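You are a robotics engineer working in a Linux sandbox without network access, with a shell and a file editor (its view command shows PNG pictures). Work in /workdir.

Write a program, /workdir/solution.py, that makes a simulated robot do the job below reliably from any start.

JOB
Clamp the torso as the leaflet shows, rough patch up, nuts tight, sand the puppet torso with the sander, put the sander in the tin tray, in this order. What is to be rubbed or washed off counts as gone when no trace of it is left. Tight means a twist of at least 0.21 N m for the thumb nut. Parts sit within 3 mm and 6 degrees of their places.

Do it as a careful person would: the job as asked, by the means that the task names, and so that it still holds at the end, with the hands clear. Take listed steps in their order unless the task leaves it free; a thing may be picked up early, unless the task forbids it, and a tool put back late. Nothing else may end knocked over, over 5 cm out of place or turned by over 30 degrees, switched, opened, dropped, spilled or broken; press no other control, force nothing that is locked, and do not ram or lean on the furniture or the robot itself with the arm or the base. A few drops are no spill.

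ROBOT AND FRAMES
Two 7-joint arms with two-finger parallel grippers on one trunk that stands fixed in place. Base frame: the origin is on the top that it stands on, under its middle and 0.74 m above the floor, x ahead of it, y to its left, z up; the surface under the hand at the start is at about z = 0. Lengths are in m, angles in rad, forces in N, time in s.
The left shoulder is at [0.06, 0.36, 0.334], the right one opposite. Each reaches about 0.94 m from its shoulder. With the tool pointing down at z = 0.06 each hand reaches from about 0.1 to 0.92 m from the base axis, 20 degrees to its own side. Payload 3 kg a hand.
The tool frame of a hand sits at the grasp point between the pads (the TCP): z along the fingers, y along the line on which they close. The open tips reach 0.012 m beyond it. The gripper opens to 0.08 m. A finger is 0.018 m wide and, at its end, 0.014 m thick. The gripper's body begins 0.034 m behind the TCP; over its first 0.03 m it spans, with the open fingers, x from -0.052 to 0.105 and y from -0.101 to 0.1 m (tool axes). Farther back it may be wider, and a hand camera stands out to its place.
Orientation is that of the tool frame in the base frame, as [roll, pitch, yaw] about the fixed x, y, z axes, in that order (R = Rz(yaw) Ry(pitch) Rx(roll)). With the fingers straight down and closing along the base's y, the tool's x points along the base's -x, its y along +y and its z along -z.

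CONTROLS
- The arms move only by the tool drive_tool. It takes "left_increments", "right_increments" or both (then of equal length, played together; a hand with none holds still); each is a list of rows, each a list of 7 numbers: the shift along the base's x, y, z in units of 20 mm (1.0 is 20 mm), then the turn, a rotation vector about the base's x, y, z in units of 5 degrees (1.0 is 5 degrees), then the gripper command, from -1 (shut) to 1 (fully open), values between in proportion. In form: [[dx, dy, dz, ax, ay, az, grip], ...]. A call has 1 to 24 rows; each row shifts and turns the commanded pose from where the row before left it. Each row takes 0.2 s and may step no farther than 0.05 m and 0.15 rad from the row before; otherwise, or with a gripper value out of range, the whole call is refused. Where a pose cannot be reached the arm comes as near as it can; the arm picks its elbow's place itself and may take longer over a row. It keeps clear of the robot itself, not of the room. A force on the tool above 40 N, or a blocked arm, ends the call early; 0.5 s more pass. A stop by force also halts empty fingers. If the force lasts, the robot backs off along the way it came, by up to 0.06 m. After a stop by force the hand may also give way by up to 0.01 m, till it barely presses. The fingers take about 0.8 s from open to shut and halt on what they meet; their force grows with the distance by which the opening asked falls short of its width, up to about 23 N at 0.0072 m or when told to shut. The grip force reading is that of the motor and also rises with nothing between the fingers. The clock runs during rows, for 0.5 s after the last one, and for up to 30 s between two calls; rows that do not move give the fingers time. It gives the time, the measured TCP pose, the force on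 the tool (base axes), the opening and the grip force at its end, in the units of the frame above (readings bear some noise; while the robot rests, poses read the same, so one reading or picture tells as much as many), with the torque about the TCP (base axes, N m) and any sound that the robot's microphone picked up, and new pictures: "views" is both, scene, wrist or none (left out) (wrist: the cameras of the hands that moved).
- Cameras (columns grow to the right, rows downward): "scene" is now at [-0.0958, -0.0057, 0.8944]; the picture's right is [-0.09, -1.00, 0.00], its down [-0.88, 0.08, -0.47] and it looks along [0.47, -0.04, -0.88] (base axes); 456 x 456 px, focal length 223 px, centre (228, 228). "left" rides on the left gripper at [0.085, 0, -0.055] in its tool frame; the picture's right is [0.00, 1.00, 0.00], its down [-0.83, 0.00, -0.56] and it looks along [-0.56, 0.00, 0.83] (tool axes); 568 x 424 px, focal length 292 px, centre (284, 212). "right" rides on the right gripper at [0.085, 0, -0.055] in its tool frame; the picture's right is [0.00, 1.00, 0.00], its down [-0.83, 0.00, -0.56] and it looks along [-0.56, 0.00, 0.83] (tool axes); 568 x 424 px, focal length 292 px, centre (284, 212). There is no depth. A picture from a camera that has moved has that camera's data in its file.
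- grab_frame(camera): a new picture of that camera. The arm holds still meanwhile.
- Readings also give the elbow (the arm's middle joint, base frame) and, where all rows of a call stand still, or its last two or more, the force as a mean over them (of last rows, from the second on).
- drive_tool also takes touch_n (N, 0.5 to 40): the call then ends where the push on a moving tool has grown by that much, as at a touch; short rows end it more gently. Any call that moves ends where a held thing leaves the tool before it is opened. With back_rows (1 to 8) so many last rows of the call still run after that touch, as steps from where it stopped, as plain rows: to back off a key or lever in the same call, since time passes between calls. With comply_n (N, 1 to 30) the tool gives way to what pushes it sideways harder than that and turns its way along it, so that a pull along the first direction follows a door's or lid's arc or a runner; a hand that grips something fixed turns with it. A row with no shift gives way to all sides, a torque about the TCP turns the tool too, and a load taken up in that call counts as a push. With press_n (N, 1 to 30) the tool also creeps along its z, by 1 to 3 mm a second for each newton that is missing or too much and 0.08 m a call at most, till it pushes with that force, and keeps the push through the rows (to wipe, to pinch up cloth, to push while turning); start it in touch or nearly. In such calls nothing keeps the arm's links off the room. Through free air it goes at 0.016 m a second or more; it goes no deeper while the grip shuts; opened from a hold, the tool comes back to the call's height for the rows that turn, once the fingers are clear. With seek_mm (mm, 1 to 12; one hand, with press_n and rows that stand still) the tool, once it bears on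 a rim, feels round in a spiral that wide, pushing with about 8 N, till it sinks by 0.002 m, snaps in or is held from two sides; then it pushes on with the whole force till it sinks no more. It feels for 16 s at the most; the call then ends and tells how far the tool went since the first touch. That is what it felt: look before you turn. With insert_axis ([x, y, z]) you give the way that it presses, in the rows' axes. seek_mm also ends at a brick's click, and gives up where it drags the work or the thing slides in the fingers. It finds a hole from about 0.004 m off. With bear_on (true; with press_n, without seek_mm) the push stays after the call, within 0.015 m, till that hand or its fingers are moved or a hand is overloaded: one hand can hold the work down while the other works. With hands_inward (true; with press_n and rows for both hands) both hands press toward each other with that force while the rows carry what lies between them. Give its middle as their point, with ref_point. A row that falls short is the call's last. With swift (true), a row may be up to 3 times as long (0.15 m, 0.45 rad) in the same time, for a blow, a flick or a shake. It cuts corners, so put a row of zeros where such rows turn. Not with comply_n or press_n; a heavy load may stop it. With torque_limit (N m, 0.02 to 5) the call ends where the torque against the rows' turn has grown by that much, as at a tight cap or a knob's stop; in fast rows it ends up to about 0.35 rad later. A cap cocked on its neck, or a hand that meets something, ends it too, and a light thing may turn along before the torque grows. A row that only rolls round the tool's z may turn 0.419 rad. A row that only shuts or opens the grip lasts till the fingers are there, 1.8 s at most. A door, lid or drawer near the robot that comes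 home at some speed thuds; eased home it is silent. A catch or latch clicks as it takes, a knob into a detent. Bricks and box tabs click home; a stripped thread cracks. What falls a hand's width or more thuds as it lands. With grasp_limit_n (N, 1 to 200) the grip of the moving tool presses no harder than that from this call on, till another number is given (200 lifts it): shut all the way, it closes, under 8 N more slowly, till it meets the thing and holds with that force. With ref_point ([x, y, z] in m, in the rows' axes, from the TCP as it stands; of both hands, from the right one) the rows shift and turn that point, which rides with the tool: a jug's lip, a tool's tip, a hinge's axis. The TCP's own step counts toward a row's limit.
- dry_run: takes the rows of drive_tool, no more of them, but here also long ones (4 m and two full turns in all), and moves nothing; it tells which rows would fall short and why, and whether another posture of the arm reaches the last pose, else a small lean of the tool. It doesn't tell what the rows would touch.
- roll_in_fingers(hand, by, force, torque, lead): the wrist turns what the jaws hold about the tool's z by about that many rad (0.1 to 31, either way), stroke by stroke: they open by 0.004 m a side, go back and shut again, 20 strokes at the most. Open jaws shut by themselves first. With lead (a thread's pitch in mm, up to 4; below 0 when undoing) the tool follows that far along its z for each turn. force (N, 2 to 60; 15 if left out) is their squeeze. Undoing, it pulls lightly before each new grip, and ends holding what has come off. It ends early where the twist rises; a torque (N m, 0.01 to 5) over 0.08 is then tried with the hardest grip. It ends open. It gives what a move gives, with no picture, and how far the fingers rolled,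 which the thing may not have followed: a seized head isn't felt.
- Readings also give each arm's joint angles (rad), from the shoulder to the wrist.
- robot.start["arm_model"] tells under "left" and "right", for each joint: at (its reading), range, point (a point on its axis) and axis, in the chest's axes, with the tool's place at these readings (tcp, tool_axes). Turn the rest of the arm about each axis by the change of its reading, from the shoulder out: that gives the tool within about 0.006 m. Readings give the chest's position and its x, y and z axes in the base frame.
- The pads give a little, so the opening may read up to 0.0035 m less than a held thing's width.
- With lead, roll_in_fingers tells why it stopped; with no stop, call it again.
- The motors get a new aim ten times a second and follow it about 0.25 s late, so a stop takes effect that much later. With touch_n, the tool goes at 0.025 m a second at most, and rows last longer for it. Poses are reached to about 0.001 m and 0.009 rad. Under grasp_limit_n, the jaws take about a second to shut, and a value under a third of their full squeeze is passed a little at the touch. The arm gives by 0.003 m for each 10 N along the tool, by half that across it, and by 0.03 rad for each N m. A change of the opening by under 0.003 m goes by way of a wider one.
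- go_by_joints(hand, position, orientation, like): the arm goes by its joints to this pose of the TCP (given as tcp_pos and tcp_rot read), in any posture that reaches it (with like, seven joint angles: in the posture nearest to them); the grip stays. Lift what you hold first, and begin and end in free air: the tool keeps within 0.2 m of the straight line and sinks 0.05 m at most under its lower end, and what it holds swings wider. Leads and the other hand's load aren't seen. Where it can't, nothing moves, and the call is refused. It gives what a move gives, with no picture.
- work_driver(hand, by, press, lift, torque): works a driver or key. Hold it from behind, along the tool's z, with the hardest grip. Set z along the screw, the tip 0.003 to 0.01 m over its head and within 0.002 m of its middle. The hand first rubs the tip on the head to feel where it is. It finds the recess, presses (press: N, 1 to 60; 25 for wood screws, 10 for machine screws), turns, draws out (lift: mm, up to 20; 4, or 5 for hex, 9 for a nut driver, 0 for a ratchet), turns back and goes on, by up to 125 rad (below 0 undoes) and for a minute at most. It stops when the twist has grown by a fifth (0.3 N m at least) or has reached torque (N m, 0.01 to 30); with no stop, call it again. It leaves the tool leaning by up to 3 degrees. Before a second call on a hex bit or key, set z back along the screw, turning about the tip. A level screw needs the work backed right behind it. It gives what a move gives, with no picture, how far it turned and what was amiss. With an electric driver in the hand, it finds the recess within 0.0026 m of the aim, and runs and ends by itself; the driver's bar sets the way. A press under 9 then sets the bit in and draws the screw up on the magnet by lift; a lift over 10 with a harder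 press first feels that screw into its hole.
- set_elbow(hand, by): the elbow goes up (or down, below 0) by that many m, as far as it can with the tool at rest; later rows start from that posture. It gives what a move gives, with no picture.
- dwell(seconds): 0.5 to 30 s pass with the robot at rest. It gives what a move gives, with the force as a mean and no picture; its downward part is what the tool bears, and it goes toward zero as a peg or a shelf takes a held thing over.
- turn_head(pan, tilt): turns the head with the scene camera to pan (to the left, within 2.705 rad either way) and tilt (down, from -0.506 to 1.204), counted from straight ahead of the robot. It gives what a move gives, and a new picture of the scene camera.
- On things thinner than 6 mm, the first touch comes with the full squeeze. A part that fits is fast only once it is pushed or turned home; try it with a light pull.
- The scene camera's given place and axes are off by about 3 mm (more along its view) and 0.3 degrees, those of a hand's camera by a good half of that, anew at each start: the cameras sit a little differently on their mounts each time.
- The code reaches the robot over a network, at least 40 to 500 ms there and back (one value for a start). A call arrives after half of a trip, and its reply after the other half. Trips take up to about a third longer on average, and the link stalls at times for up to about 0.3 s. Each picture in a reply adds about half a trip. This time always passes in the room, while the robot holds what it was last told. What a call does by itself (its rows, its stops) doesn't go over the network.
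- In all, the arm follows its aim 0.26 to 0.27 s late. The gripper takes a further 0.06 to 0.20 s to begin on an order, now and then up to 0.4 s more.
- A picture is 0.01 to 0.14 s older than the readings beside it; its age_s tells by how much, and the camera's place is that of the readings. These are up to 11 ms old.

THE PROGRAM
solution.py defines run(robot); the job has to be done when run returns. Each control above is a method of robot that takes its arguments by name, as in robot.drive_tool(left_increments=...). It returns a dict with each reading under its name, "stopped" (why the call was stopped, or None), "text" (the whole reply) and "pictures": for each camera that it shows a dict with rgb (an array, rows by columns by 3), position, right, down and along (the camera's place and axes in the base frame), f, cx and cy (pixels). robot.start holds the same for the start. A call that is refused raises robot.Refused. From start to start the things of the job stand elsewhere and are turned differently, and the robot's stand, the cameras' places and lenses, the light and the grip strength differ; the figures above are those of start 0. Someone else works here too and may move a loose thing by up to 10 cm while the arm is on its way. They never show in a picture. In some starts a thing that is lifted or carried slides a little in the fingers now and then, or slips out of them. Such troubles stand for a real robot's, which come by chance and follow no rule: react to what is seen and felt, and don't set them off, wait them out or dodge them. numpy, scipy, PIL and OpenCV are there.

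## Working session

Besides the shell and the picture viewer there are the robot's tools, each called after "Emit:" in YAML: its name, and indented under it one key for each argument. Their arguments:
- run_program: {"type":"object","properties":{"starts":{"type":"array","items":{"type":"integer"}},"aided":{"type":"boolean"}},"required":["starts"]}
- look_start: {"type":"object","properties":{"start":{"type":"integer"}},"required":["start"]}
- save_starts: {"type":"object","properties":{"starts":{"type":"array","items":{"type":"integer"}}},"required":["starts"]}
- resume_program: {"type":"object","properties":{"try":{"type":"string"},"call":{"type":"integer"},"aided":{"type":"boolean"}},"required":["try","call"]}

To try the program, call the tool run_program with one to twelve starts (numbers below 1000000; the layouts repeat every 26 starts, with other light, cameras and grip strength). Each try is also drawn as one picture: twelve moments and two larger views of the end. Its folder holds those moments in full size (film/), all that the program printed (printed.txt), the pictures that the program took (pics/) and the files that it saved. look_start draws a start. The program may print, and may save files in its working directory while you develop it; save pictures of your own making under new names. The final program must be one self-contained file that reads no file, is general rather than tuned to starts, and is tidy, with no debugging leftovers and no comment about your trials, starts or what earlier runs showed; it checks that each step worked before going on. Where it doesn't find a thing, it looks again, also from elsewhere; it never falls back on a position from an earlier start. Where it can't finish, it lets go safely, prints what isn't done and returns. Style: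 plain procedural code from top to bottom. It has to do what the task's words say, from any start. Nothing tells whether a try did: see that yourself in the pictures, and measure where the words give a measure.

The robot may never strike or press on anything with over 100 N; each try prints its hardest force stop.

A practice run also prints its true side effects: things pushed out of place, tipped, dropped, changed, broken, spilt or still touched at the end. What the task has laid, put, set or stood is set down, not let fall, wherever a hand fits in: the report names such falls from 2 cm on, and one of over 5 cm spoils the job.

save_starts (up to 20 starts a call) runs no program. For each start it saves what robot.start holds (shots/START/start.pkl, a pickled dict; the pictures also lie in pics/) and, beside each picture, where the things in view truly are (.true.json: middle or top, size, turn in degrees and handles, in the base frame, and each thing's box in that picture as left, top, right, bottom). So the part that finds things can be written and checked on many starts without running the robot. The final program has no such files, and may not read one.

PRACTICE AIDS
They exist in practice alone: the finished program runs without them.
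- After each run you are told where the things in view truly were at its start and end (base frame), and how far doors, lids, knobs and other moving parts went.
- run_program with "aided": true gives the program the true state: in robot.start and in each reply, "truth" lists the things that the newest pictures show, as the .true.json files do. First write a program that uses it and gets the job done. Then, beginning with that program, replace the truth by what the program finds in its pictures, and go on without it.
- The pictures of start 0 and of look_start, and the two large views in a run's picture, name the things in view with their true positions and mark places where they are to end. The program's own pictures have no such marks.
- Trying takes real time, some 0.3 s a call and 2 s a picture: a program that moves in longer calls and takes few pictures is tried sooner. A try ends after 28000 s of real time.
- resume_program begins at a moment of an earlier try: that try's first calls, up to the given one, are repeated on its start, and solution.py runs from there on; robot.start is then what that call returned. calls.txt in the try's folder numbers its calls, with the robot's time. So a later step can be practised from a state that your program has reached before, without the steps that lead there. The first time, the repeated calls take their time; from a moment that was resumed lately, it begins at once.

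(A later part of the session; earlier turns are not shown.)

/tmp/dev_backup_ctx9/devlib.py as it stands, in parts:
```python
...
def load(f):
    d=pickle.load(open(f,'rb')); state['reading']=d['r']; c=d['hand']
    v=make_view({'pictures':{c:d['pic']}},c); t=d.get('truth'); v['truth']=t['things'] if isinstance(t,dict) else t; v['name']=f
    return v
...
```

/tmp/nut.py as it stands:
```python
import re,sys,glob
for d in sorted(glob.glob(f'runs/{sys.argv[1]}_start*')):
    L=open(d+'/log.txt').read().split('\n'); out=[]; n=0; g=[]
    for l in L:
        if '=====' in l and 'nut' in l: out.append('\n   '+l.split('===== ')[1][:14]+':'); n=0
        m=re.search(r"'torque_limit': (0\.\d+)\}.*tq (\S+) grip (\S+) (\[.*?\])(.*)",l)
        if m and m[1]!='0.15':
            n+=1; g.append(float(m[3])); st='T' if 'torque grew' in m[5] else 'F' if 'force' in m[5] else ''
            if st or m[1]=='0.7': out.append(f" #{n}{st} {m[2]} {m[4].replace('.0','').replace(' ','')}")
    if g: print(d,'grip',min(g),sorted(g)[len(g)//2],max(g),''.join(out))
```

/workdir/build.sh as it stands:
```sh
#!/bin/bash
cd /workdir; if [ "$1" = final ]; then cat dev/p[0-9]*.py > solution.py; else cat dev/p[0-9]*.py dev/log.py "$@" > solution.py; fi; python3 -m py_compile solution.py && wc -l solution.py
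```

```bash
cd /workdir && grep -n -i "force on the tool\|stopped\|40 N" runs/073_start101/log.txt | grep -v "torque\b.*grew\|TOUCH" | cut -c1-260 | head; python3 /tmp/nut.py 073 | cut -c1-220; awk -F'[][]' '$2>=150 && $2<=196' runs/073_start63/log.txt | cut -c1-170; cat dev/t63.py
```

```text
247:[255]   drive l {'press_n': 5, 'seek_mm': 3} [225.3 -79.5  99.3] F [ 0.4 -1.   0.8] gap 30.9 stopped in row 4 (left hand): it sank and bears again, or is held from two sides 
367:[376]   drive l {'press_n': 5, 'seek_mm': 3} [293.6 -30.3  99.7] F [-0.7 -1.   0.2] gap 30.8 stopped in row 4 (left hand): it sank and bears again, or is held from two sides 
455:[466]   drive l {'torque_limit': 0.7} [293.6 -30.5  94.8] F [ 0.9 -1.8  0.2] gap 30.8 tq 0.24 grip 22.7 [124.0, -55.0] stopped in row 7 (left hand): the force on the tool passed its limit at 40 N (the readings are from after the stop) 
runs/073_start100 grip 43.2 44.0 44.5 
   screw the firs: #14T -0.12 [151] #15T -0.2 [153] #16 0.42 [136] #17 0.43 [134]
   screw the seco: #14T -0.03 [134,2] #15T -0.19 [134,-4] #16 0.34 [134,-17] #17 0.63 [134,-18]
   retighten the : #1 0.29 [133,-18] #2 0.26 [132,-18]
runs/073_start101 grip 22.5 23.0 23.6 
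   screw the firs: #14T -0.03 [-31] #15T -0.15 [-35] #16 0.07 [-48] #17 0.15 [-50] #18 0.05 [-53] #19 0.17 [-54] #20 0.24 [-54] #21 0.2 [-55]
   screw the seco: #14T -0.15 [141,-55] #15T -0.09 [137,-55] #16 0.37 [131,-55] #17 0.23 [128,-55] #18 0.3 [126,-55] #19 0.2 [125,-55] #20F 0.24 [124,-55] #21 0.07 [123,-55]
   retighten the : #1 0.1 [123,-56] #2 0.16 [123,-57] #3 0.21 [123,-57] #4 0.15 [123,-58] #5 0.05 [123,-59] #6 0.12 [123,-60]
runs/073_start63 grip 27.5 28.9 29.6 
   screw the firs: #14T -0.18 [104] #15T 0.14 [99] #16 0.14 [96] #17 0.33 [95]
   screw the seco: #14T -0.08 [95,-55] #15T -0.02 [95,-53] #16 0.46 [95,-64] #17 0.41 [95,-65]
   retighten the : #1 0.33 [94,-65] #2 0.27 [93,-65]
runs/073_start94 grip 33.1 33.9 34.7 
   screw the firs: #14T -0.07 [-6] #15T 0.12 [-13] #16 0.19 [-19] #17 0.37 [-21]
   screw the seco: #14T -0.11 [159,-21] #15T -0.09 [162,-21] #16 0.18 [142,-21] #17 0.15 [141,-21]
   retighten the : #1 0.26 [141,-22] #2 0.31 [141,-22]
runs/073_start96 grip 22.5 23.0 23.6 
   screw the firs: #14T -0.1 [-99] #15T -0.07 [-105] #16 0.07 [-111] #17 0.29 [-114] #18 0.45 [-115] #19 0.3 [-117] #20 0.18 [-118] #21 0.4 [-119]
   screw the seco: #14T -0.17 [-176,-119] #15T -0.12 [-177,-119] #16 0.36 [173,-119] #17 0.18 [170,-119] #18 0.11 [169,-119] #19 0.16 [167,-119] #20 0.2 [166,-119] #21 0.23 [165,-119]
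   retighten the : #1 0.29 [165,-120] #2 0.31 [165,-121] #3 0.23 [165,-121] #4 0.28 [165,-122] #5 0.18 [165,-123] #6 0.01 [165,-123]
runs/073_start97 grip 32.3 33.0 33.6 
   screw the firs: #14T -0.01 [-143] #15T -0.12 [-141] #16 0.17 [-159] #17 0.16 [-161]
   screw the seco: #14T -0.02 [-161,-54] #15T 0.01 [-161,-54] #16 0.29 [-161,-70] #17 0.32 [-160,-71]
   retighten the : #1 0.24 [-161,-71] #2 0.14 [-162,-71]
runs/073_start98 grip 39.4 39.9 40.7 
   screw the firs: #14T -0.16 [-13] #15T -0.08 [-13] #16 0.47 [-30] #17 0.31 [-31]
   screw the seco: #14T -0.25 [167,-31] #15T -0.07 [173,-31] #16 0.35 [150,-31] #17 0.34 [149,-31]
   retighten the : #1 0.24 [149,-32] #2 0.37 [149,-33]
runs/073_start99 grip 28.2 29.1 29.5 
   screw the firs: #14T 0.05 [153] #15T 0.06 [151] #16 0.25 [146] #17 0.18 [145]
   screw the seco: #14T -0.06 [145,96] #15T -0.12 [145,94] #16 0.37 [145,88] #17 0.35 [145,86]
   retighten the : #1 0.15 [141,86] #2 0.21 [140,86]
[151]   go_by l  [322.4  64.4 121.8] F [0.4 0.6 0.3] gap 25.1  
[153] v032 left
[153] load bar True 2 1.0 moved [0.2 0.1 0. ] r[-0.2 -0.1 -0. ] err [-0.   1.2 -0. ] yaw 80/81.0 tilt 0/0
[153] refit_jig [0.93, 0.93] [349.5  16.2   0. ] r[ -0.   -0.  -99.5]
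[155]   go_by l  [322.5  64.3 121.9] F [0.6 0.  0.3] gap 25.1  
[157] v033 left
[157] load bar True 2 1.0 moved [-0.4 -0.4 -0.1] r[-0.1  0.1 -0.1] err [-0.3  0.6  0.2] yaw 81/81.0 tilt 0/0
[157] refit_jig [0.93, 0.93] [349.4  16.2   0. ] r[ -0.   -0.  -99.5]
[159]   go_by l  [322.7  64.4 122.2] F [-0.6  0.   0.2] gap 25.1  
[161] v034 left
[161] load bar True 2 1.0 moved [0.5 0.3 0.1] r[ 0.2 -0.1  0. ] err [0.3 0.5 0.3] yaw 80/81.0 tilt 0/0
[161] refit_jig [0.93, 0.93] [349.5  16.2   0. ] r[ -0.   -0.  -99.5]
[163]   go_by l  [322.6  64.6 121.8] F [-0.5 -1.1  0.1] gap 25.1  
[165] v035 left
[165] load bar True 2 1.0 moved [-0.1 -0.1 -0.1] r[ 0.2  0.  -0. ] err [0.1 0.7 0.1] yaw 81/81.0 tilt 0/0
[165] refit_jig [0.93, 0.93] [349.5  16.2   0. ] r[ -0.   -0.  -99.5]
[166]   drive l {'touch_n': 4} [322.9  64.4 119. ] F [0.2 0.1 0.6] gap 25.1 stopped in row 3 (left hand): TOUCH 
[167]   drive l {'touch_n': 4} [322.8  64.5 119. ] F [0.  0.4 0.3] gap 25.1 stopped in row 2 (left hand): TOUCH 
[168]   drive l  [322.4  64.7 125.1] F [-0.1 -0.3 -1.2] gap 25.1  
[170] v036 left
[170] load bar True 2 1.0 moved [-0.1 -0.1  0.1] r[-0.1 -0.2 -0.1] err [-0.1  0.9  0. ] yaw 81/81.0 tilt 0/0
[170] refit_jig [0.82, 0.82] [349.3  16.3   0. ] r[ -0.   -0.  -99.5]
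[172]   go_by l  [319.8  65.1 121.8] F [ 0.4 -0.9 -0.3] gap 25.1  
[174] v037 left
[174] load bar True 2 1.0 moved [ 0.2  0.  -0.1] r[-0.2 -0.  -0. ] err [0.4 1.3 0. ] yaw 81/81.0 tilt 0/0
[174] refit_jig [0.94, 0.94] [349.5  16.2   0. ] r[ -0.   -0.  -99.4]
[176]   go_by l  [320.1  64.8 121.8] F [ 0.4  0.3 -1.1] gap 25.1  
[178] v038 left
[178] load bar True 2 1.0 moved [-0.2 -0.1  0.1] r[-0. -0. -0.] err [ 0.5  1.2 -0.2] yaw 81/81.0 tilt 0/0
[178] refit_jig [0.94, 0.94] [349.6  16.2   0. ] r[ -0.   -0.  -99.4]
[179]   drive l {'touch_n': 4} [320.1  65.2 119. ] F [-0.9 -0.2  1. ] gap 25.1 stopped in row 3 (left hand): TOUCH 
[180]   drive l {'touch_n': 4} [320.1  65.2 119. ] F [ 0.8 -0.3  0.5] gap 25.1 stopped in row 2 (left hand): TOUCH 
[181]   drive l  [319.7  64.1 124.8] F [-1.   0.1 -1.1] gap 25.1  
[183] v039 left
[183] load bar True 2 1.0 moved [ 0.1  0.  -0.1] r[-0.3 -0.  -0. ] err [ 0.2  1.2 -0.3] yaw 81/81.0 tilt 0/0
[183] refit_jig [0.92, 0.92] [349.2  16.2   0. ] r[ -0.   -0.  -99.4]
[185]   go_by l  [320.7  65.  121.3] F [0.2 0.4 0. ] gap 25.1  
[187] v040 left
[187] load bar True 2 1.0 moved [0.1 0.2 0. ] r[0.1 0.  0. ] err [0.4 1.  0. ] yaw 81/81.0 tilt 0/0
[187] refit_jig [0.87, 0.87] [349.4  16.1   0. ] r[ -0.   -0.  -99.5]
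[189]   go_by l  [320.9  65.1 121.9] F [0.6 0.2 0.4] gap 25.1  
[191] v041 left
[191] load bar True 2 1.0 moved [ 0.   0.2 -0. ] r[-0.  0. -0.] err [0.5 0.9 0.1] yaw 81/81.0 tilt 0/0
[191] refit_jig [0.87, 0.87] [349.4  16.1   0. ] r[ -0.   -0.  -99.5]
[192]   drive l {'touch_n': 4} [321.2  65.3 118. ] F [ 0.2  2.1 -1.4] gap 25.1 stopped in row 3 (left hand): TOUCH 
[193]   drive l {'touch_n': 4} [321.4  65.3 118.1] F [ 0.3 -0.1 -0.6] gap 25.1 stopped in row 2 (left hand): TOUCH 
[194]   drive l  [321.2  64.9 124.3] F [ 0.2  0.4 -1.6] gap 25.1  
[194] PRINT Setback in "put the bar over the torso": the bar does not go down to its place
[195]   drive l  [321.1  65.2 145.2] F [ 0.3 -0.6 -0.7] gap 25.1  
[195] best_grasp bar n=4 cost 0.7 left
[195] best_grasp bar n=4 cost 0.2 left
[195] best_grasp bar n=4 cost 0.2 left
[195] best_grasp bar n=4 cost 0.8 left
[195] best_grasp bar n=4 cost 0.2 left
[195] best_grasp bar n=4 cost 0.2 left
[195] best_grasp bar n=4 cost 0.2 left
[195] best_grasp bar n=4 cost 0.9 left
import sys,re
ims=[]
for d in sorted(glob.glob(f'runs/{sys.argv[1]}_start*')):
    L=open(d+'/log.txt').read().split('\n'); vs=[];last=None
    for l in L:
        m=re.search(r'\] (v\d+) ',l)
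        if m: last=m.group(1)
        if 'rough_area' in l and last: vs.append((last,float(l.split()[2])))
    print(d,[a for _,a in vs])
    for f in (vs[0][0],vs[-3][0],vs[-1][0]):
        v=restore(f'{d}/{f}.pkl'); im=sample(v['rgb'],project(v,chest_points(state['things']['torso'],0.4))).astype(np.float32)
        im=np.clip((im-np.median(im,(0,1)))*2.5+170,0,255).astype('u1'); ims.append(np.ascontiguousarray(im))
sheet(ims,9)
```

```bash
cd /workdir && ./build.sh final && cp solution.py /tmp/final_v2.py && grep -n -i "open(\|pickle\|truth\|import \|sleep" solution.py; python3 -m pyflakes solution.py 2>/dev/null | head; awk '{ if (length($0)>150) print FILENAME": "FNR": "length($0) }' solution.py
```

```text
1786 solution.py
2:import cv2
3:import numpy as np
4:from scipy import ndimage
5:from scipy.sparse.csgraph import shortest_path
6:from scipy.spatial.distance import cdist
7:from scipy.spatial.transform import Rotation
```

Emit:
run_program:
  starts: [312,313,314,315,316,317,318,319,320,321,322,323]

```text
start 312: the program ran to its end; ended at 1100 s after 539 calls; force stops 0; side effects: none; picture: runs/074_start312/film.png
truly, at the start (base frame, m): waist cradle middle [0.262, 0.109, 0.017], turned -71.0 degrees; puppet torso middle [0.419, 0.271, 0.031], turned -96.0 degrees; clamp bar middle [0.151, -0.12, 0.013], turned 132.0 degrees; thumb nut middle [0.195, 0.037, 0.009], turned -43.0 degrees; sander middle [0.241, -0.214, 0.016], turned 145.0 degrees; jig tray top [0.386, -0.406, 0.004], turned -67.0 degrees; leaflet middle [0.623, -0.128, 0.133], turned -98.0 degrees; torso rest middle [0.419, 0.272, 0.014], turned -96.0 degrees; tin tray middle [0.386, -0.406, 0.009], turned -67.0 degrees
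truly, at the end (base frame, m): puppet torso middle [0.349, -0.058, 0.052], turned -99.0 degrees; clamp bar middle [0.356, -0.01, 0.065], turned 81.0 degrees; sander middle [0.387, -0.407, 0.02], turned 53.0 degrees; jig tray top [0.386, -0.406, 0.004], turned -67.0 degrees
The torso is clamped and sanded, and the sander is in the tray.

start 313: the program ran to its end; ended at 1139 s after 551 calls; force stops 0; side effects: none; picture: runs/074_start313/film.png
truly, at the start (base frame, m): waist cradle middle [0.078, -0.103, 0.017], turned 142.0 degrees; puppet torso middle [0.116, 0.12, 0.03], turned 175.0 degrees; clamp bar middle [0.354, -0.278, 0.013], turned 0.0 degrees; thumb nut middle [0.119, -0.211, 0.009], turned 118.0 degrees; sander middle [0.255, -0.432, 0.016], turned -114.0 degrees; jig tray top [0.548, -0.288, 0.004], turned -68.0 degrees; leaflet middle [0.534, 0.05, 0.133], turned -54.0 degrees; tin tray middle [0.548, -0.288, 0.009], turned -68.0 degrees
truly, at the end (base frame, m): waist cradle middle [0.26, -0.055, 0.035], turned -54.0 degrees; puppet torso middle [0.289, -0.095, 0.052], turned -54.0 degrees; clamp bar middle [0.26, -0.055, 0.065], turned 126.0 degrees; thumb nut middle [0.294, -0.03, 0.086], turned 4.0 degrees; thumb nut middle [0.225, -0.079, 0.086], turned 33.0 degrees; sander middle [0.548, -0.287, 0.02], turned 172.0 degrees; jig tray top [0.548, -0.288, 0.004], turned -68.0 degrees
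The torso is clamped and sanded, and the sander is in the tray.

start 314: the program ran to its end; ended at 1220 s after 593 calls; force stops 0; side effects: none; picture: runs/074_start314/film.png
truly, at the start (base frame, m): waist cradle middle [0.129, -0.072, 0.017], turned 161.0 degrees; puppet torso middle [0.239, 0.307, 0.025], turned 125.0 degrees; clamp bar middle [0.296, -0.303, 0.013], turned -118.0 degrees; thumb nut middle [0.291, -0.382, 0.009], turned 22.0 degrees; thumb nut middle [0.389, -0.209, 0.009], turned 91.0 degrees; sander middle [0.484, -0.16, 0.016], turned 51.0 degrees; jig tray top [0.465, -0.307, 0.004], turned -87.0 degrees; leaflet middle [0.534, 0.05, 0.133], turned -54.0 degrees; tin tray middle [0.465, -0.307, 0.009], turned -87.0 degrees; torso rest middle [0.211, 0.214, 0.014], turned -71.0 degrees
truly, at the end (base frame, m): waist cradle middle [0.26, -0.054, 0.035], turned 126.0 degrees; puppet torso middle [0.289, -0.095, 0.052], turned -54.0 degrees; clamp bar middle [0.259, -0.055, 0.065], turned -54.0 degrees; thumb nut middle [0.225, -0.079, 0.086], turned 151.0 degrees; thumb nut middle [0.294, -0.03, 0.086], turned 109.0 degrees; sander middle [0.466, -0.307, 0.02], turned 3.0 degrees; jig tray top [0.465, -0.307, 0.004], turned -87.0 degrees
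The torso is clamped and sanded, and the sander is in the tray.

start 315: the program ran to its end; ended at 1132 s after 565 calls; force stops 0; side effects: none; picture: runs/074_start315/film.png
truly, at the start (base frame, m): waist cradle middle [0.183, 0.121, 0.017], turned 30.0 degrees; puppet torso middle [0.342, 0.308, 0.023], turned -79.0 degrees; clamp bar middle [0.108, -0.203, 0.013], turned -123.0 degrees; sander middle [0.342, -0.258, 0.016], turned -27.0 degrees; jig tray top [0.31, -0.416, 0.004], turned -60.0 degrees; leaflet middle [0.554, -0.13, 0.133], turned -99.0 degrees; torso rest middle [0.435, 0.186, 0.014], turned -99.0 degrees
truly, at the end (base frame, m): waist cradle middle [0.286, -0.011, 0.035], turned -99.0 degrees; puppet torso middle [0.278, -0.059, 0.052], turned -99.0 degrees; clamp bar middle [0.286, -0.011, 0.065], turned -99.0 degrees; thumb nut middle [0.245, -0.003, 0.086], turned 82.0 degrees; thumb nut middle [0.328, -0.017, 0.086], turned -19.0 degrees; sander middle [0.31, -0.414, 0.02], turned 150.0 degrees; jig tray top [0.31, -0.416, 0.004], turned -60.0 degrees
The torso is clamped and sanded, and the sander is in the tray.

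start 316: the program ran to its end; ended at 1128 s after 598 calls; force stops 0; side effects: none; picture: runs/074_start316/film.png
truly, at the start (base frame, m): waist cradle middle [0.137, -0.094, 0.017], turned -141.0 degrees; puppet torso middle [0.216, 0.236, 0.031], turned -71.0 degrees; clamp bar middle [0.211, -0.272, 0.013], turned -120.0 degrees; thumb nut middle [0.373, -0.284, 0.009], turned 135.0 degrees; thumb nut middle [0.254, -0.391, 0.009], turned -85.0 degrees; sander middle [0.511, -0.198, 0.016], turned 59.0 degrees; jig tray top [0.504, -0.415, 0.004], turned -130.0 degrees; leaflet middle [0.534, 0.05, 0.133], turned -54.0 degrees; tin tray middle [0.504, -0.415, 0.009], turned -130.0 degrees
truly, at the end (base frame, m): waist cradle middle [0.26, -0.055, 0.035], turned -55.0 degrees; puppet torso middle [0.289, -0.095, 0.052], turned -54.0 degrees; clamp bar middle [0.26, -0.054, 0.065], turned 126.0 degrees; thumb nut middle [0.294, -0.03, 0.086], turned 133.0 degrees; thumb nut middle [0.225, -0.079, 0.086], turned -37.0 degrees; sander middle [0.505, -0.417, 0.02], turned 170.0 degrees; jig tray top [0.504, -0.415, 0.004], turned -130.0 degrees
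The torso is clamped and sanded, and the sander is in the tray.

start 317: the program ran to its end; ended at 915 s after 503 calls; force stops 0; side effects: none; picture: runs/074_start317/film.png
truly, at the start (base frame, m): waist cradle middle [0.122, -0.087, 0.017], turned -64.0 degrees; puppet torso middle [0.244, 0.175, 0.031], turned -84.0 degrees; clamp bar middle [0.263, -0.304, 0.013], turned 91.0 degrees; thumb nut middle [0.412, -0.301, 0.009], turned -46.0 degrees; thumb nut middle [0.405, -0.384, 0.009], turned 166.0 degrees; sander middle [0.21, -0.214, 0.016], turned 126.0 degrees; jig tray top [0.616, -0.335, 0.004], turned -79.0 degrees; leaflet middle [0.584, 0.05, 0.133], turned -54.0 degrees; tin tray middle [0.616, -0.335, 0.009], turned -79.0 degrees
truly, at the end (base frame, m): puppet torso middle [0.339, -0.096, 0.052], turned -54.0 degrees; clamp bar middle [0.31, -0.054, 0.065], turned -54.0 degrees; sander middle [0.616, -0.335, 0.02], turned -169.0 degrees; jig tray top [0.616, -0.335, 0.004], turned -79.0 degrees
The torso is clamped and sanded, and the sander is in the tray.

start 318: the program ran to its end; ended at 924 s after 555 calls; force stops 0; side effects: none; picture: runs/074_start318/film.png
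truly, at the start (base frame, m): waist cradle middle [0.173, 0.091, 0.017], turned 168.0 degrees; puppet torso middle [0.429, 0.238, 0.03], turned 121.0 degrees; clamp bar middle [0.187, -0.198, 0.013], turned -113.0 degrees; sander middle [0.368, -0.204, 0.016], turned 2.0 degrees; jig tray top [0.44, -0.345, 0.004], turned -120.0 degrees; leaflet middle [0.625, -0.06, 0.133], turned -99.0 degrees; torso rest middle [0.439, 0.248, 0.014], turned -131.0 degrees; tin tray middle [0.44, -0.345, 0.009], turned -120.0 degrees
truly, at the end (base frame, m): waist cradle middle [0.357, 0.061, 0.035], turned -99.0 degrees; puppet torso middle [0.349, 0.011, 0.052], turned -99.0 degrees; clamp bar middle [0.357, 0.06, 0.065], turned -99.0 degrees; thumb nut middle [0.398, 0.054, 0.086], turned 65.0 degrees; thumb nut middle [0.315, 0.067, 0.086], turned -161.0 degrees; sander middle [0.44, -0.345, 0.02], turned -60.0 degrees; jig tray top [0.44, -0.345, 0.004], turned -120.0 degrees
Setback in "screw the first nut on": the first nut slipped out of the fingers
The torso is clamped and sanded, and the sander is in the tray.

start 319: the program ran to its end; ended at 1256 s after 711 calls; force stops 0; side effects: none; picture: runs/074_start319/film.png
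truly, at the start (base frame, m): waist cradle middle [0.142, -0.086, 0.017], turned 8.0 degrees; puppet torso middle [0.114, 0.169, 0.031], turned -90.0 degrees; clamp bar middle [0.259, -0.434, 0.013], turned 16.0 degrees; thumb nut middle [0.226, -0.213, 0.009], turned -137.0 degrees; thumb nut middle [0.242, -0.278, 0.009], turned -27.0 degrees; sander middle [0.411, -0.255, 0.016], turned -67.0 degrees; jig tray top [0.486, -0.397, 0.004], turned -23.0 degrees; leaflet middle [0.539, 0.044, 0.133], turned -53.0 degrees; tin tray middle [0.486, -0.397, 0.009], turned -23.0 degrees
truly, at the end (base frame, m): waist cradle middle [0.26, -0.055, 0.035], turned -54.0 degrees; puppet torso middle [0.288, -0.095, 0.052], turned -54.0 degrees; clamp bar middle [0.259, -0.054, 0.065], turned 126.0 degrees; thumb nut middle [0.294, -0.03, 0.086], turned 17.0 degrees; thumb nut middle [0.225, -0.079, 0.086], turned 87.0 degrees; sander middle [0.486, -0.394, 0.02], turned 158.0 degrees; jig tray top [0.486, -0.397, 0.004], turned -23.0 degrees
Setback in "lay the torso in the cradle": the torso slipped out of the fingers
Setback in "screw the first nut on": there is no free place for the first nut
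Setback in "sand the rough patch": the sander slipped out of the fingers
Setback in "sand the rough patch": the sander slipped out of the fingers
The torso is clamped and sanded, and the sander is in the tray.

start 320: the program ran to its end; ended at 1324 s after 663 calls; force stops 0; side effects: none; picture: runs/074_start320/film.png
truly, at the start (base frame, m): waist cradle middle [0.268, 0.01, 0.017], turned 152.0 degrees; puppet torso middle [0.574, 0.123, 0.024], turned 112.0 degrees; clamp bar middle [0.245, -0.368, 0.013], turned -40.0 degrees; thumb nut middle [0.277, -0.091, 0.009], turned 108.0 degrees; sander middle [0.34, -0.429, 0.016], turned -20.0 degrees; jig tray top [0.41, -0.57, 0.004], turned -86.0 degrees; torso rest middle [0.519, 0.047, 0.014], turned -84.0 degrees; leaflet middle [0.625, -0.272, 0.133], turned -99.0 degrees; tin tray middle [0.41, -0.57, 0.009], turned -86.0 degrees
truly, at the end (base frame, m): waist cradle middle [0.357, -0.151, 0.035], turned -99.0 degrees; puppet torso middle [0.349, -0.202, 0.052], turned -99.0 degrees; clamp bar middle [0.357, -0.152, 0.065], turned 81.0 degrees; thumb nut middle [0.315, -0.145, 0.086], turned 104.0 degrees; thumb nut middle [0.398, -0.159, 0.086], turned -71.0 degrees; sander middle [0.414, -0.571, 0.02], turned -56.0 degrees; jig tray top [0.41, -0.57, 0.004], turned -86.0 degrees
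The torso is clamped and sanded, and the sander is in the tray.

start 321: the program ran to its end; ended at 792 s after 461 calls; force stops 0; side effects: none; picture: runs/074_start321/film.png
truly, at the start (base frame, m): waist cradle middle [0.384, 0.132, 0.017], turned 45.0 degrees; puppet torso middle [0.504, 0.254, 0.032], turned -91.0 degrees; clamp bar middle [0.292, -0.247, 0.013], turned 57.0 degrees; thumb nut middle [0.13, -0.081, 0.009], turned -151.0 degrees; thumb nut middle [0.226, -0.376, 0.009], turned 154.0 degrees; sander middle [0.431, -0.257, 0.016], turned -29.0 degrees; jig tray top [0.421, -0.409, 0.004], turned -138.0 degrees; leaflet middle [0.625, -0.13, 0.133], turned -99.0 degrees; torso rest middle [0.517, 0.235, 0.014], turned -81.0 degrees; tin tray middle [0.421, -0.409, 0.009], turned -138.0 degrees
truly, at the end (base frame, m): puppet torso middle [0.349, -0.059, 0.052], turned -99.0 degrees; clamp bar middle [0.357, -0.011, 0.065], turned 81.0 degrees; thumb nut middle [0.315, -0.003, 0.086], turned -104.0 degrees; thumb nut middle [0.398, -0.017, 0.086], turned 75.0 degrees; sander middle [0.422, -0.409, 0.02], turned 13.0 degrees; jig tray top [0.421, -0.409, 0.004], turned -138.0 degrees
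The torso is clamped and sanded, and the sander is in the tray.

start 322: the program ran to its end; ended at 1045 s after 570 calls; force stops 0; side effects: none; picture: runs/074_start322/film.png
truly, at the start (base frame, m): waist cradle middle [0.205, 0.12, 0.017], turned 55.0 degrees; puppet torso middle [0.481, 0.306, 0.031], turned -92.0 degrees; clamp bar middle [0.161, -0.215, 0.013], turned -8.0 degrees; thumb nut middle [0.236, -0.104, 0.009], turned 134.0 degrees; thumb nut middle [0.179, 0.025, 0.009], turned -7.0 degrees; sander middle [0.403, -0.19, 0.016], turned 1.0 degrees; jig tray top [0.337, -0.329, 0.004], turned -52.0 degrees; leaflet middle [0.625, -0.059, 0.133], turned -99.0 degrees; torso rest middle [0.481, 0.307, 0.014], turned -92.0 degrees; tin tray middle [0.337, -0.329, 0.009], turned -52.0 degrees
truly, at the end (base frame, m): waist cradle middle [0.357, 0.061, 0.035], turned 81.0 degrees; puppet torso middle [0.349, 0.011, 0.052], turned -99.0 degrees; clamp bar middle [0.357, 0.06, 0.065], turned 81.0 degrees; thumb nut middle [0.315, 0.067, 0.086], turned 140.0 degrees; thumb nut middle [0.398, 0.054, 0.086], turned -83.0 degrees; sander middle [0.339, -0.326, 0.02], turned -22.0 degrees; jig tray top [0.337, -0.329, 0.004], turned -52.0 degrees
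Setback in "lay the torso in the cradle": the torso slipped out of the fingers
The torso is clamped and sanded, and the sander is in the tray.

start 323: the program ran to its end; ended at 1212 s after 581 calls; force stops 0; side effects: none; picture: runs/074_start323/film.png
truly, at the start (base frame, m): waist cradle middle [0.199, 0.041, 0.017], turned -6.0 degrees; puppet torso middle [0.477, 0.324, 0.024], turned 132.0 degrees; clamp bar middle [0.319, -0.18, 0.013], turned 120.0 degrees; thumb nut middle [0.104, -0.143, 0.009], turned 83.0 degrees; sander middle [0.444, -0.182, 0.016], turned 2.0 degrees; jig tray top [0.423, -0.372, 0.004], turned -85.0 degrees; leaflet middle [0.625, -0.06, 0.133], turned -99.0 degrees; torso rest middle [0.534, 0.28, 0.014], turned -115.0 degrees
truly, at the end (base frame, m): waist cradle middle [0.356, 0.06, 0.035], turned 81.0 degrees; puppet torso middle [0.349, 0.011, 0.052], turned -99.0 degrees; clamp bar middle [0.356, 0.06, 0.065], turned 81.0 degrees; thumb nut middle [0.315, 0.067, 0.086], turned 80.0 degrees; thumb nut middle [0.398, 0.054, 0.086], turned -160.0 degrees; sander middle [0.422, -0.374, 0.02], turned 125.0 degrees; jig tray top [0.423, -0.372, 0.004], turned -85.0 degrees
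The torso is clamped and sanded, and the sander is in the tray.
```

```bash
cd /workdir && ls runs/074_start312 runs/074_start312/film && ls runs/074_start312/pics | tail -8 && tail -32 runs/074_start312/calls.txt | cut -c1-160 && cat runs/074_start312/pics/$(ls runs/074_start312/pics | grep json | tail -1)
```

```text
runs/074_start312:
calls.txt
film
film.png
pics
printed.txt
solution.py

runs/074_start312/film:
00_0s.png
01_43s.png
02_79s.png
03_135s.png
04_190s.png
05_266s.png
06_373s.png
07_517s.png
08_671s.png
09_833s.png
10_979s.png
11_1100s.png
578_right.json
578_right.png
582_right.json
582_right.png
589_right.json
589_right.png
593_right.json
593_right.png
508 1037.6 s drive_tool
509 1043.4 s drive_tool
510 1045.4 s drive_tool
511 1046.7 s go_by_joints
512 1048.0 s dwell
513 1048.5 s grab_frame
514 1050.2 s go_by_joints
515 1052.0 s drive_tool
516 1053.4 s drive_tool
517 1059.1 s drive_tool
518 1061.1 s drive_tool
519 1062.4 s go_by_joints
520 1063.8 s dwell
521 1064.2 s grab_frame
522 1067.1 s go_by_joints
523 1069.6 s go_by_joints
524 1071.0 s dwell
525 1071.4 s grab_frame
526 1076.8 s go_by_joints
527 1079.7 s drive_tool
528 1081.7 s drive_tool
529 1083.8 s drive_tool
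530 1085.2 s dwell
531 1085.6 s grab_frame
532 1088.3 s go_by_joints
533 1090.3 s go_by_joints
534 1091.8 s dwell
535 1092.2 s grab_frame
536 1094.7 s go_by_joints
537 1096.6 s go_by_joints
538 1098.4 s go_by_joints
539 1100.2 s go_by_joints
{"position": [0.3702, -0.0477, 0.2987], "right": [-0.1254, -0.9921, -0.0041], "down": [-0.9734, 0.1222, 0.1938], "along": [-0.1917, 0.0283, -0.9811], "f": 292.5, "cx": 284.0, "cy": 212.0, "age_s": 0.049}
```

View /workdir/runs/074_start319/film.png

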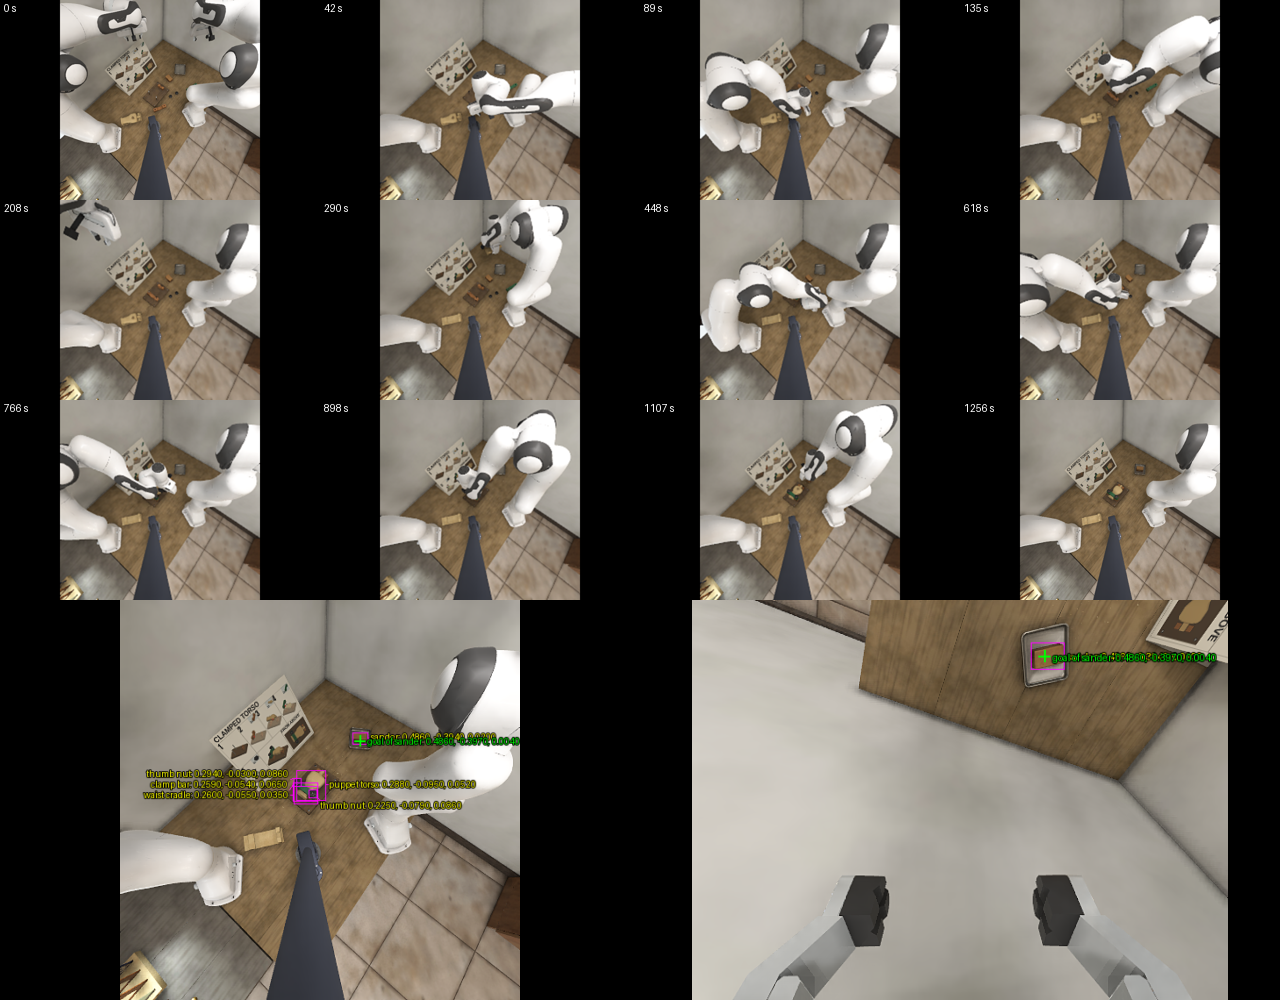

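```bash
cd /workdir && cat > /tmp/endpics.py <<'E'
import sys,glob,json,numpy as np,cv2
from PIL import Image
ims=[]
for d in sorted(glob.glob(f'runs/{sys.argv[1]}_start*')):
    P=[]
    for f in sorted(glob.glob(d+'/pics/*.json'),key=lambda f:int(f.split('/')[-1].split('_')[0])):
        if 'scene' in f: continue
        j=json.load(open(f)); R=np.array([j['right'],j['down'],j['along']]).T
        ray=R@np.array([0,-0.12,1]); ray/=np.linalg.norm(ray)
        P.append((f[:-4]+'png',np.array(j['position'])+0.25*ray))
    same=[f for f,p in P if np.linalg.norm(p-P[-1][1])<0.006]
    for f in (same[-2],same[-1]):
        im=np.array(Image.open(f).convert('RGB'))[177-125:177+125,284-125:284+125]
        im=cv2.resize(im,(320,320),interpolation=cv2.INTER_CUBIC); cv2.putText(im,d[-3:]+' '+f.split('/')[-1][:-4],(4,14),0,0.45,(255,255,0),1); ims.append(im)
while len(ims)%6: ims.append(0*ims[0])
Image.fromarray(np.vstack([np.hstack(ims[i:i+6]) for i in range(0,len(ims),6)])).save('v/end.png')
E
python3 /tmp/endpics.py 074
```

```text
(no output)
```

View /workdir/v/end.png

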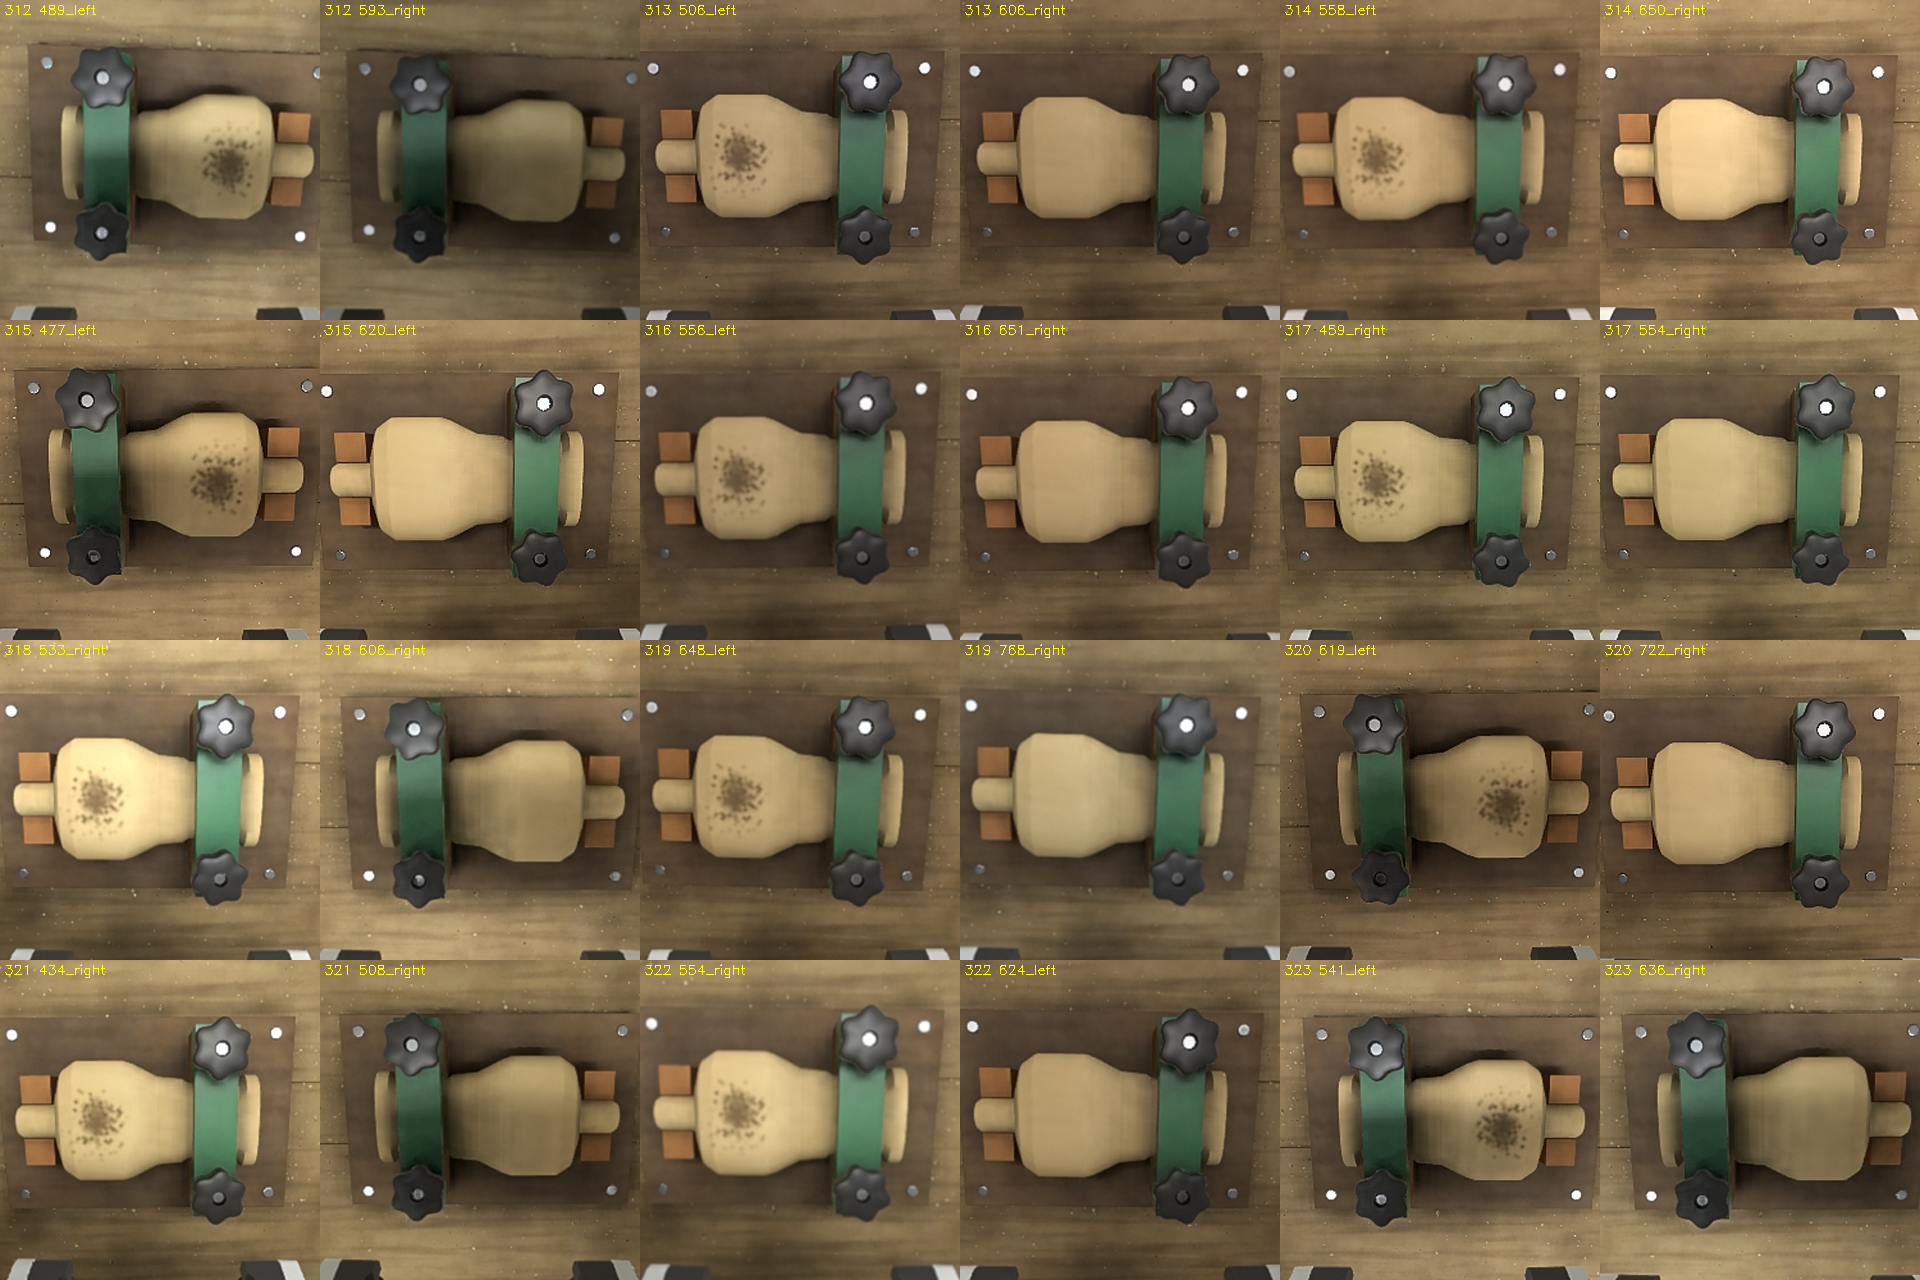

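```bash
cd /workdir && cat dev/p50_grasp.py && ./build.sh
```

```text
# ---------------------------------------------------------------- grasps

# Width between the fingers (mm), and the places (mm), headings (degrees) and penalties of the holds for working with a part.
# The shallow hold near one end lets the palm pass over the studs.
WORKING_HOLDS = dict(
    cradle=(26, [((0, 36 * end, 36), 90 * end * way, 0.75 * (1 - way)) for end in (1, -1) for way in (1, -1)]),
    bar=(26, [((0, 36 * end, 27), 90 * end * way, 0.75 * (1 - way)) for end in (1, -1) for way in (1, -1)]),
    torso=(58, [((-23, 0, 7), 0, 0), ((-23, 0, 7), 180, 1)]),
    nut=(30, [((0, 0, 14), heading, 0) for heading in range(0, 360, 60)]),
    sander=(42, [((0, 0, 21), heading, 0) for heading in (90, -90)]))
# How far (degrees) the hand may be askew and tilted sideways when it fetches a part out of a tight spot.
PLAY = dict(cradle=(42, 8), bar=(42, 10), torso=(22, 14), nut=(30, 0), sander=(30, 10))
HAND_BOXES = np.array([[(-21, -101, -100), (21, 101, -34)], [(-53, -18, -80), (-20, 18, -41)],
                       [(20, -19, -90), (106, 19, -47)], [(-55, -55, -250), (55, 55, -100)]]) / 1000
BODY_POINTS = np.array([(x, y, z) for xs, ys, z in ((range(-20, 21, 10), range(-100, 101, 10), -34),
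                                                    (range(-52, -20, 11), range(-18, 19, 9), -41),
                                                    (range(69, 106, 9), range(-18, 19, 9), -47)) for x in xs for y in ys]) / 1000


def working_grasps(name, leans=(0,)):
    """The tool's poses in the part's frame, the openings to come with and the penalties."""
    width, holds = WORKING_HOLDS[kind_of(name)]
    tools = np.array([tool_down(np.array(spot) / 1000, np.radians(heading), lean) for spot, heading, _ in holds for lean in leans])
    return tools, np.full(len(tools), width / 1000 + 0.018), np.array([hold[2] + abs(lean) for hold in holds for lean in leans], float)


def room_between(tools, width, other_tool, other_width):
    """The room between a hand at each of the tool poses and the other hand, as they come to hold the same part."""
    def boxes(width):
        fingers = [np.sort([(-0.0105, side * width / 2, low), (0.0105, side * (width / 2 + thick), high)], 0)
                   for side in (1, -1) for low, high, thick in ((-0.034, -0.01, 0.035), (-0.01, 0.012, 0.027))]
        return np.concatenate([HAND_BOXES, fingers]) - [[0, 0, 0.05], [0, 0, 0]]

    def gaps(fixed, moving, T):
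        halves = np.ptp(moving, axis=1) / 2 @ np.abs(T[:, :3, :3]).transpose(0, 2, 1)
        apart = np.abs(apply(T, moving.mean(1))[:, None] - fixed.mean(1)[:, None])
        return (apart - halves[:, None] - np.ptp(fixed, axis=1)[:, None] / 2).max(3)

    own, others, T = boxes(width), boxes(other_width), inverse(other_tool) @ tools
    return np.maximum(gaps(others, own, T), gaps(own, others, inverse(T)).transpose(0, 2, 1)).min((1, 2))


def handing_costs(name, tools, width):
    """The grasps by which the other hand could take the part over, and their costs: a row for each, a column for each tool."""
    _, headings, upright_width, first, last = LIES[kind_of(name)][0]
    spot = np.array([last[0], last[1], (first[2] + last[2]) / 2]) / 1000
    grasps = inverse(lying(name)) @ [tool_down(spot * (1, side, 1), np.radians(heading), lean)
                                     for side in (1, -1) for heading in headings for lean in (0, -0.3, 0.3)]
    room = np.array([room_between(tools, width, grasp, upright_width / 1000) for grasp in grasps])
    return grasps, np.where(room < 0.002, np.inf, 6 * np.maximum(0, 1 - room / 0.025) + 10 * grasps[:, 2, 2:3] + 10)


def fetching_grasps(name, count=2500):
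    """Like working_grasps, with the hand askew and leaning in all sorts of ways. On a toppled part they leave room for the other hand."""
    turn, headings, width, first, last = lie_of(name, state['things'][name])
    (most_skew, most_tilt), random = PLAY[kind_of(name)], state['random']
    skew, lean, tilt = np.radians(random.uniform([-most_skew, -50, -most_tilt], [most_skew, 25, most_tilt], (count, 3))).T
    heading = np.radians(random.choice(headings, count)) + skew
    spots = random.uniform(first, last, (count, 3)) * random.choice([(1, 1, 1), (1, -1, 1)], count) / 1000
    tools = inverse(lying(name, turn)) @ [pose(spots[i], (0, 0, heading[i])) @ pose(turn=(tilt[i], 0, 0)) @ tool_down((0, 0, 0), 0, lean[i])
                                          for i in range(count)]
    openings = np.minimum(0.08, (width + 20 * np.abs(np.sin(skew))) / np.cos(skew) / 1000 + 0.018)
    penalties = 3 * np.abs(skew) + 1.5 * np.abs(lean) + 7 * np.abs(tilt)
    if any(turn):
        penalties += handing_costs(name, np.array([squared_up(name, tool) for tool in tools]), width / 1000)[1].min(0)
    return tools, openings, penalties


def crowding(name, tools, openings):
    """A cost for how near the hand comes to the table and to the things on it when it takes the named one."""
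    body = apply(tools, BODY_POINTS)
    fingers = np.array([(x, side * y, z, side) for x in (-0.01, 0, 0.01) for side in (1, -1)
                        for y, z in ((0, 0.012), (0.015, 0.012), (0.022, -0.013))])
    fingers = apply(tools, fingers[:, :3] + openings[:, None, None] / 2 * fingers[:, 3:] * [0, 1, 0])
    room = np.minimum(room_around(body, state['things']), body[:, :, 2].min(1) - 0.005)
    beside = np.minimum(room_around(fingers, [key for key in state['things'] if key != name]), fingers[:, :, 2].min(1) + 0.004)
    cost = 3 * np.maximum(0, 1 - room / 0.01) ** 2 + 3 * np.maximum(0, 1 - beside / 0.005) ** 2
    return np.where((room < 0.003) | (beside < 0.001), np.inf, cost)


def hand_tightness(hand, tools):
    return tightness(*ball_clearances(hand, apply(tools, HAND_BALLS[:, :3]), HAND_BALLS[:, 3]))


def approach(tool):
    return [backed(tool, SAFE_HEIGHT + 0.01), tool]


def rate_grasps(hand, name, grasps):
    """The cost of taking the part by each of the grasps; only the most promising ones are worked out."""
    tools, openings, penalties = grasps
    tools = state['things'][name] @ tools
    penalties = penalties + np.maximum(crowding(name, tools, openings), crowding(name, tools @ pose((0, 0, -0.03)), openings))
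    for failed in state['failed grasps']:
        on_same_spot = np.linalg.norm(tools[:, :3, 3] - failed[:3, 3], axis=1) < 0.02
        penalties += on_same_spot * (4 * (np.abs(tools[:, :3, 1] @ failed[:3, 1]) > 0.8) + 6 * (tools[:, :3, 0] @ failed[:3, 0] > 0.92))
    guess = penalties + hand_tightness(hand, tools)
    cost = np.full(len(tools), np.inf)
    for count, jitter in ((40, 2.5), (120, 8)):
        tried = [i for i in np.argsort(guess + state['random'].uniform(0, jitter, len(tools)))[:count] if np.isfinite(guess[i])]
        if tried and cost.min() > 6:
            cost[tried] = penalties[tried] + postures(hand, [approach(T) for T in tools[tried]])[1].min(1)
            guess[tried] = np.inf
    return cost


def carrying_route(name, goal, grasp):
    """Tool poses from a safe height down to where the part is at the goal."""
    lowest = apply(goal, shape_of(name)['vertices'])[:, 2].min()
    return [raised(goal @ grasp, max(0.03, SAFE_HEIGHT + 0.005 - lowest)), goal @ grasp]


def rate_goals(hand, name, tools, goals):
    """For each grasp, the cost of bringing the part to the easiest of the goals."""
    routes = [carrying_route(name, goal, tool) for tool in tools for goal in goals]
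    return postures(hand, routes)[1].reshape(len(tools), -1).min(1)


def best_grasp(name, grasps, goal_lists=()):
    """The cheapest grasp with which one goal of each list is reached: (cost, hand, tool in the part's frame, opening)."""
    choices = []
    for hand in HANDS:
        cost = rate_grasps(hand, name, grasps)
        for goals, most in zip(goal_lists, (np.inf, 3.0)):
            fit_ones = np.isfinite(cost)
            if fit_ones.any():
                cost[fit_ones] += np.minimum(most, rate_goals(hand, name, grasps[0][fit_ones], goals))
        choices.append((cost.min(), hand, grasps[0][cost.argmin()], grasps[1][cost.argmin()]))
    return min(choices, key=lambda choice: choice[0])


def squared_up(name, tool):
    """The tool's pose in the part's frame once the jaws have centred the part and turned it flat to their pads."""
    axes = np.hstack(working_grasps(name)[0][:, :3, :3]).T
    sides = np.vstack([axes, -axes])
    side, middle = sides[(sides @ tool[:3, 1]).argmax()], UP * shape_of(name)['vertices'][:, 2].max() / 2 * (name != 'torso')
    turn = Rotation.align_vectors([side], [tool[:3, 1]])[0].as_rotvec()
    return pose(tool[:3, 3] - side * (side @ (tool[:3, 3] - middle)), turn) @ pose(turn=turn_of(tool))
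1884 solution.py
```

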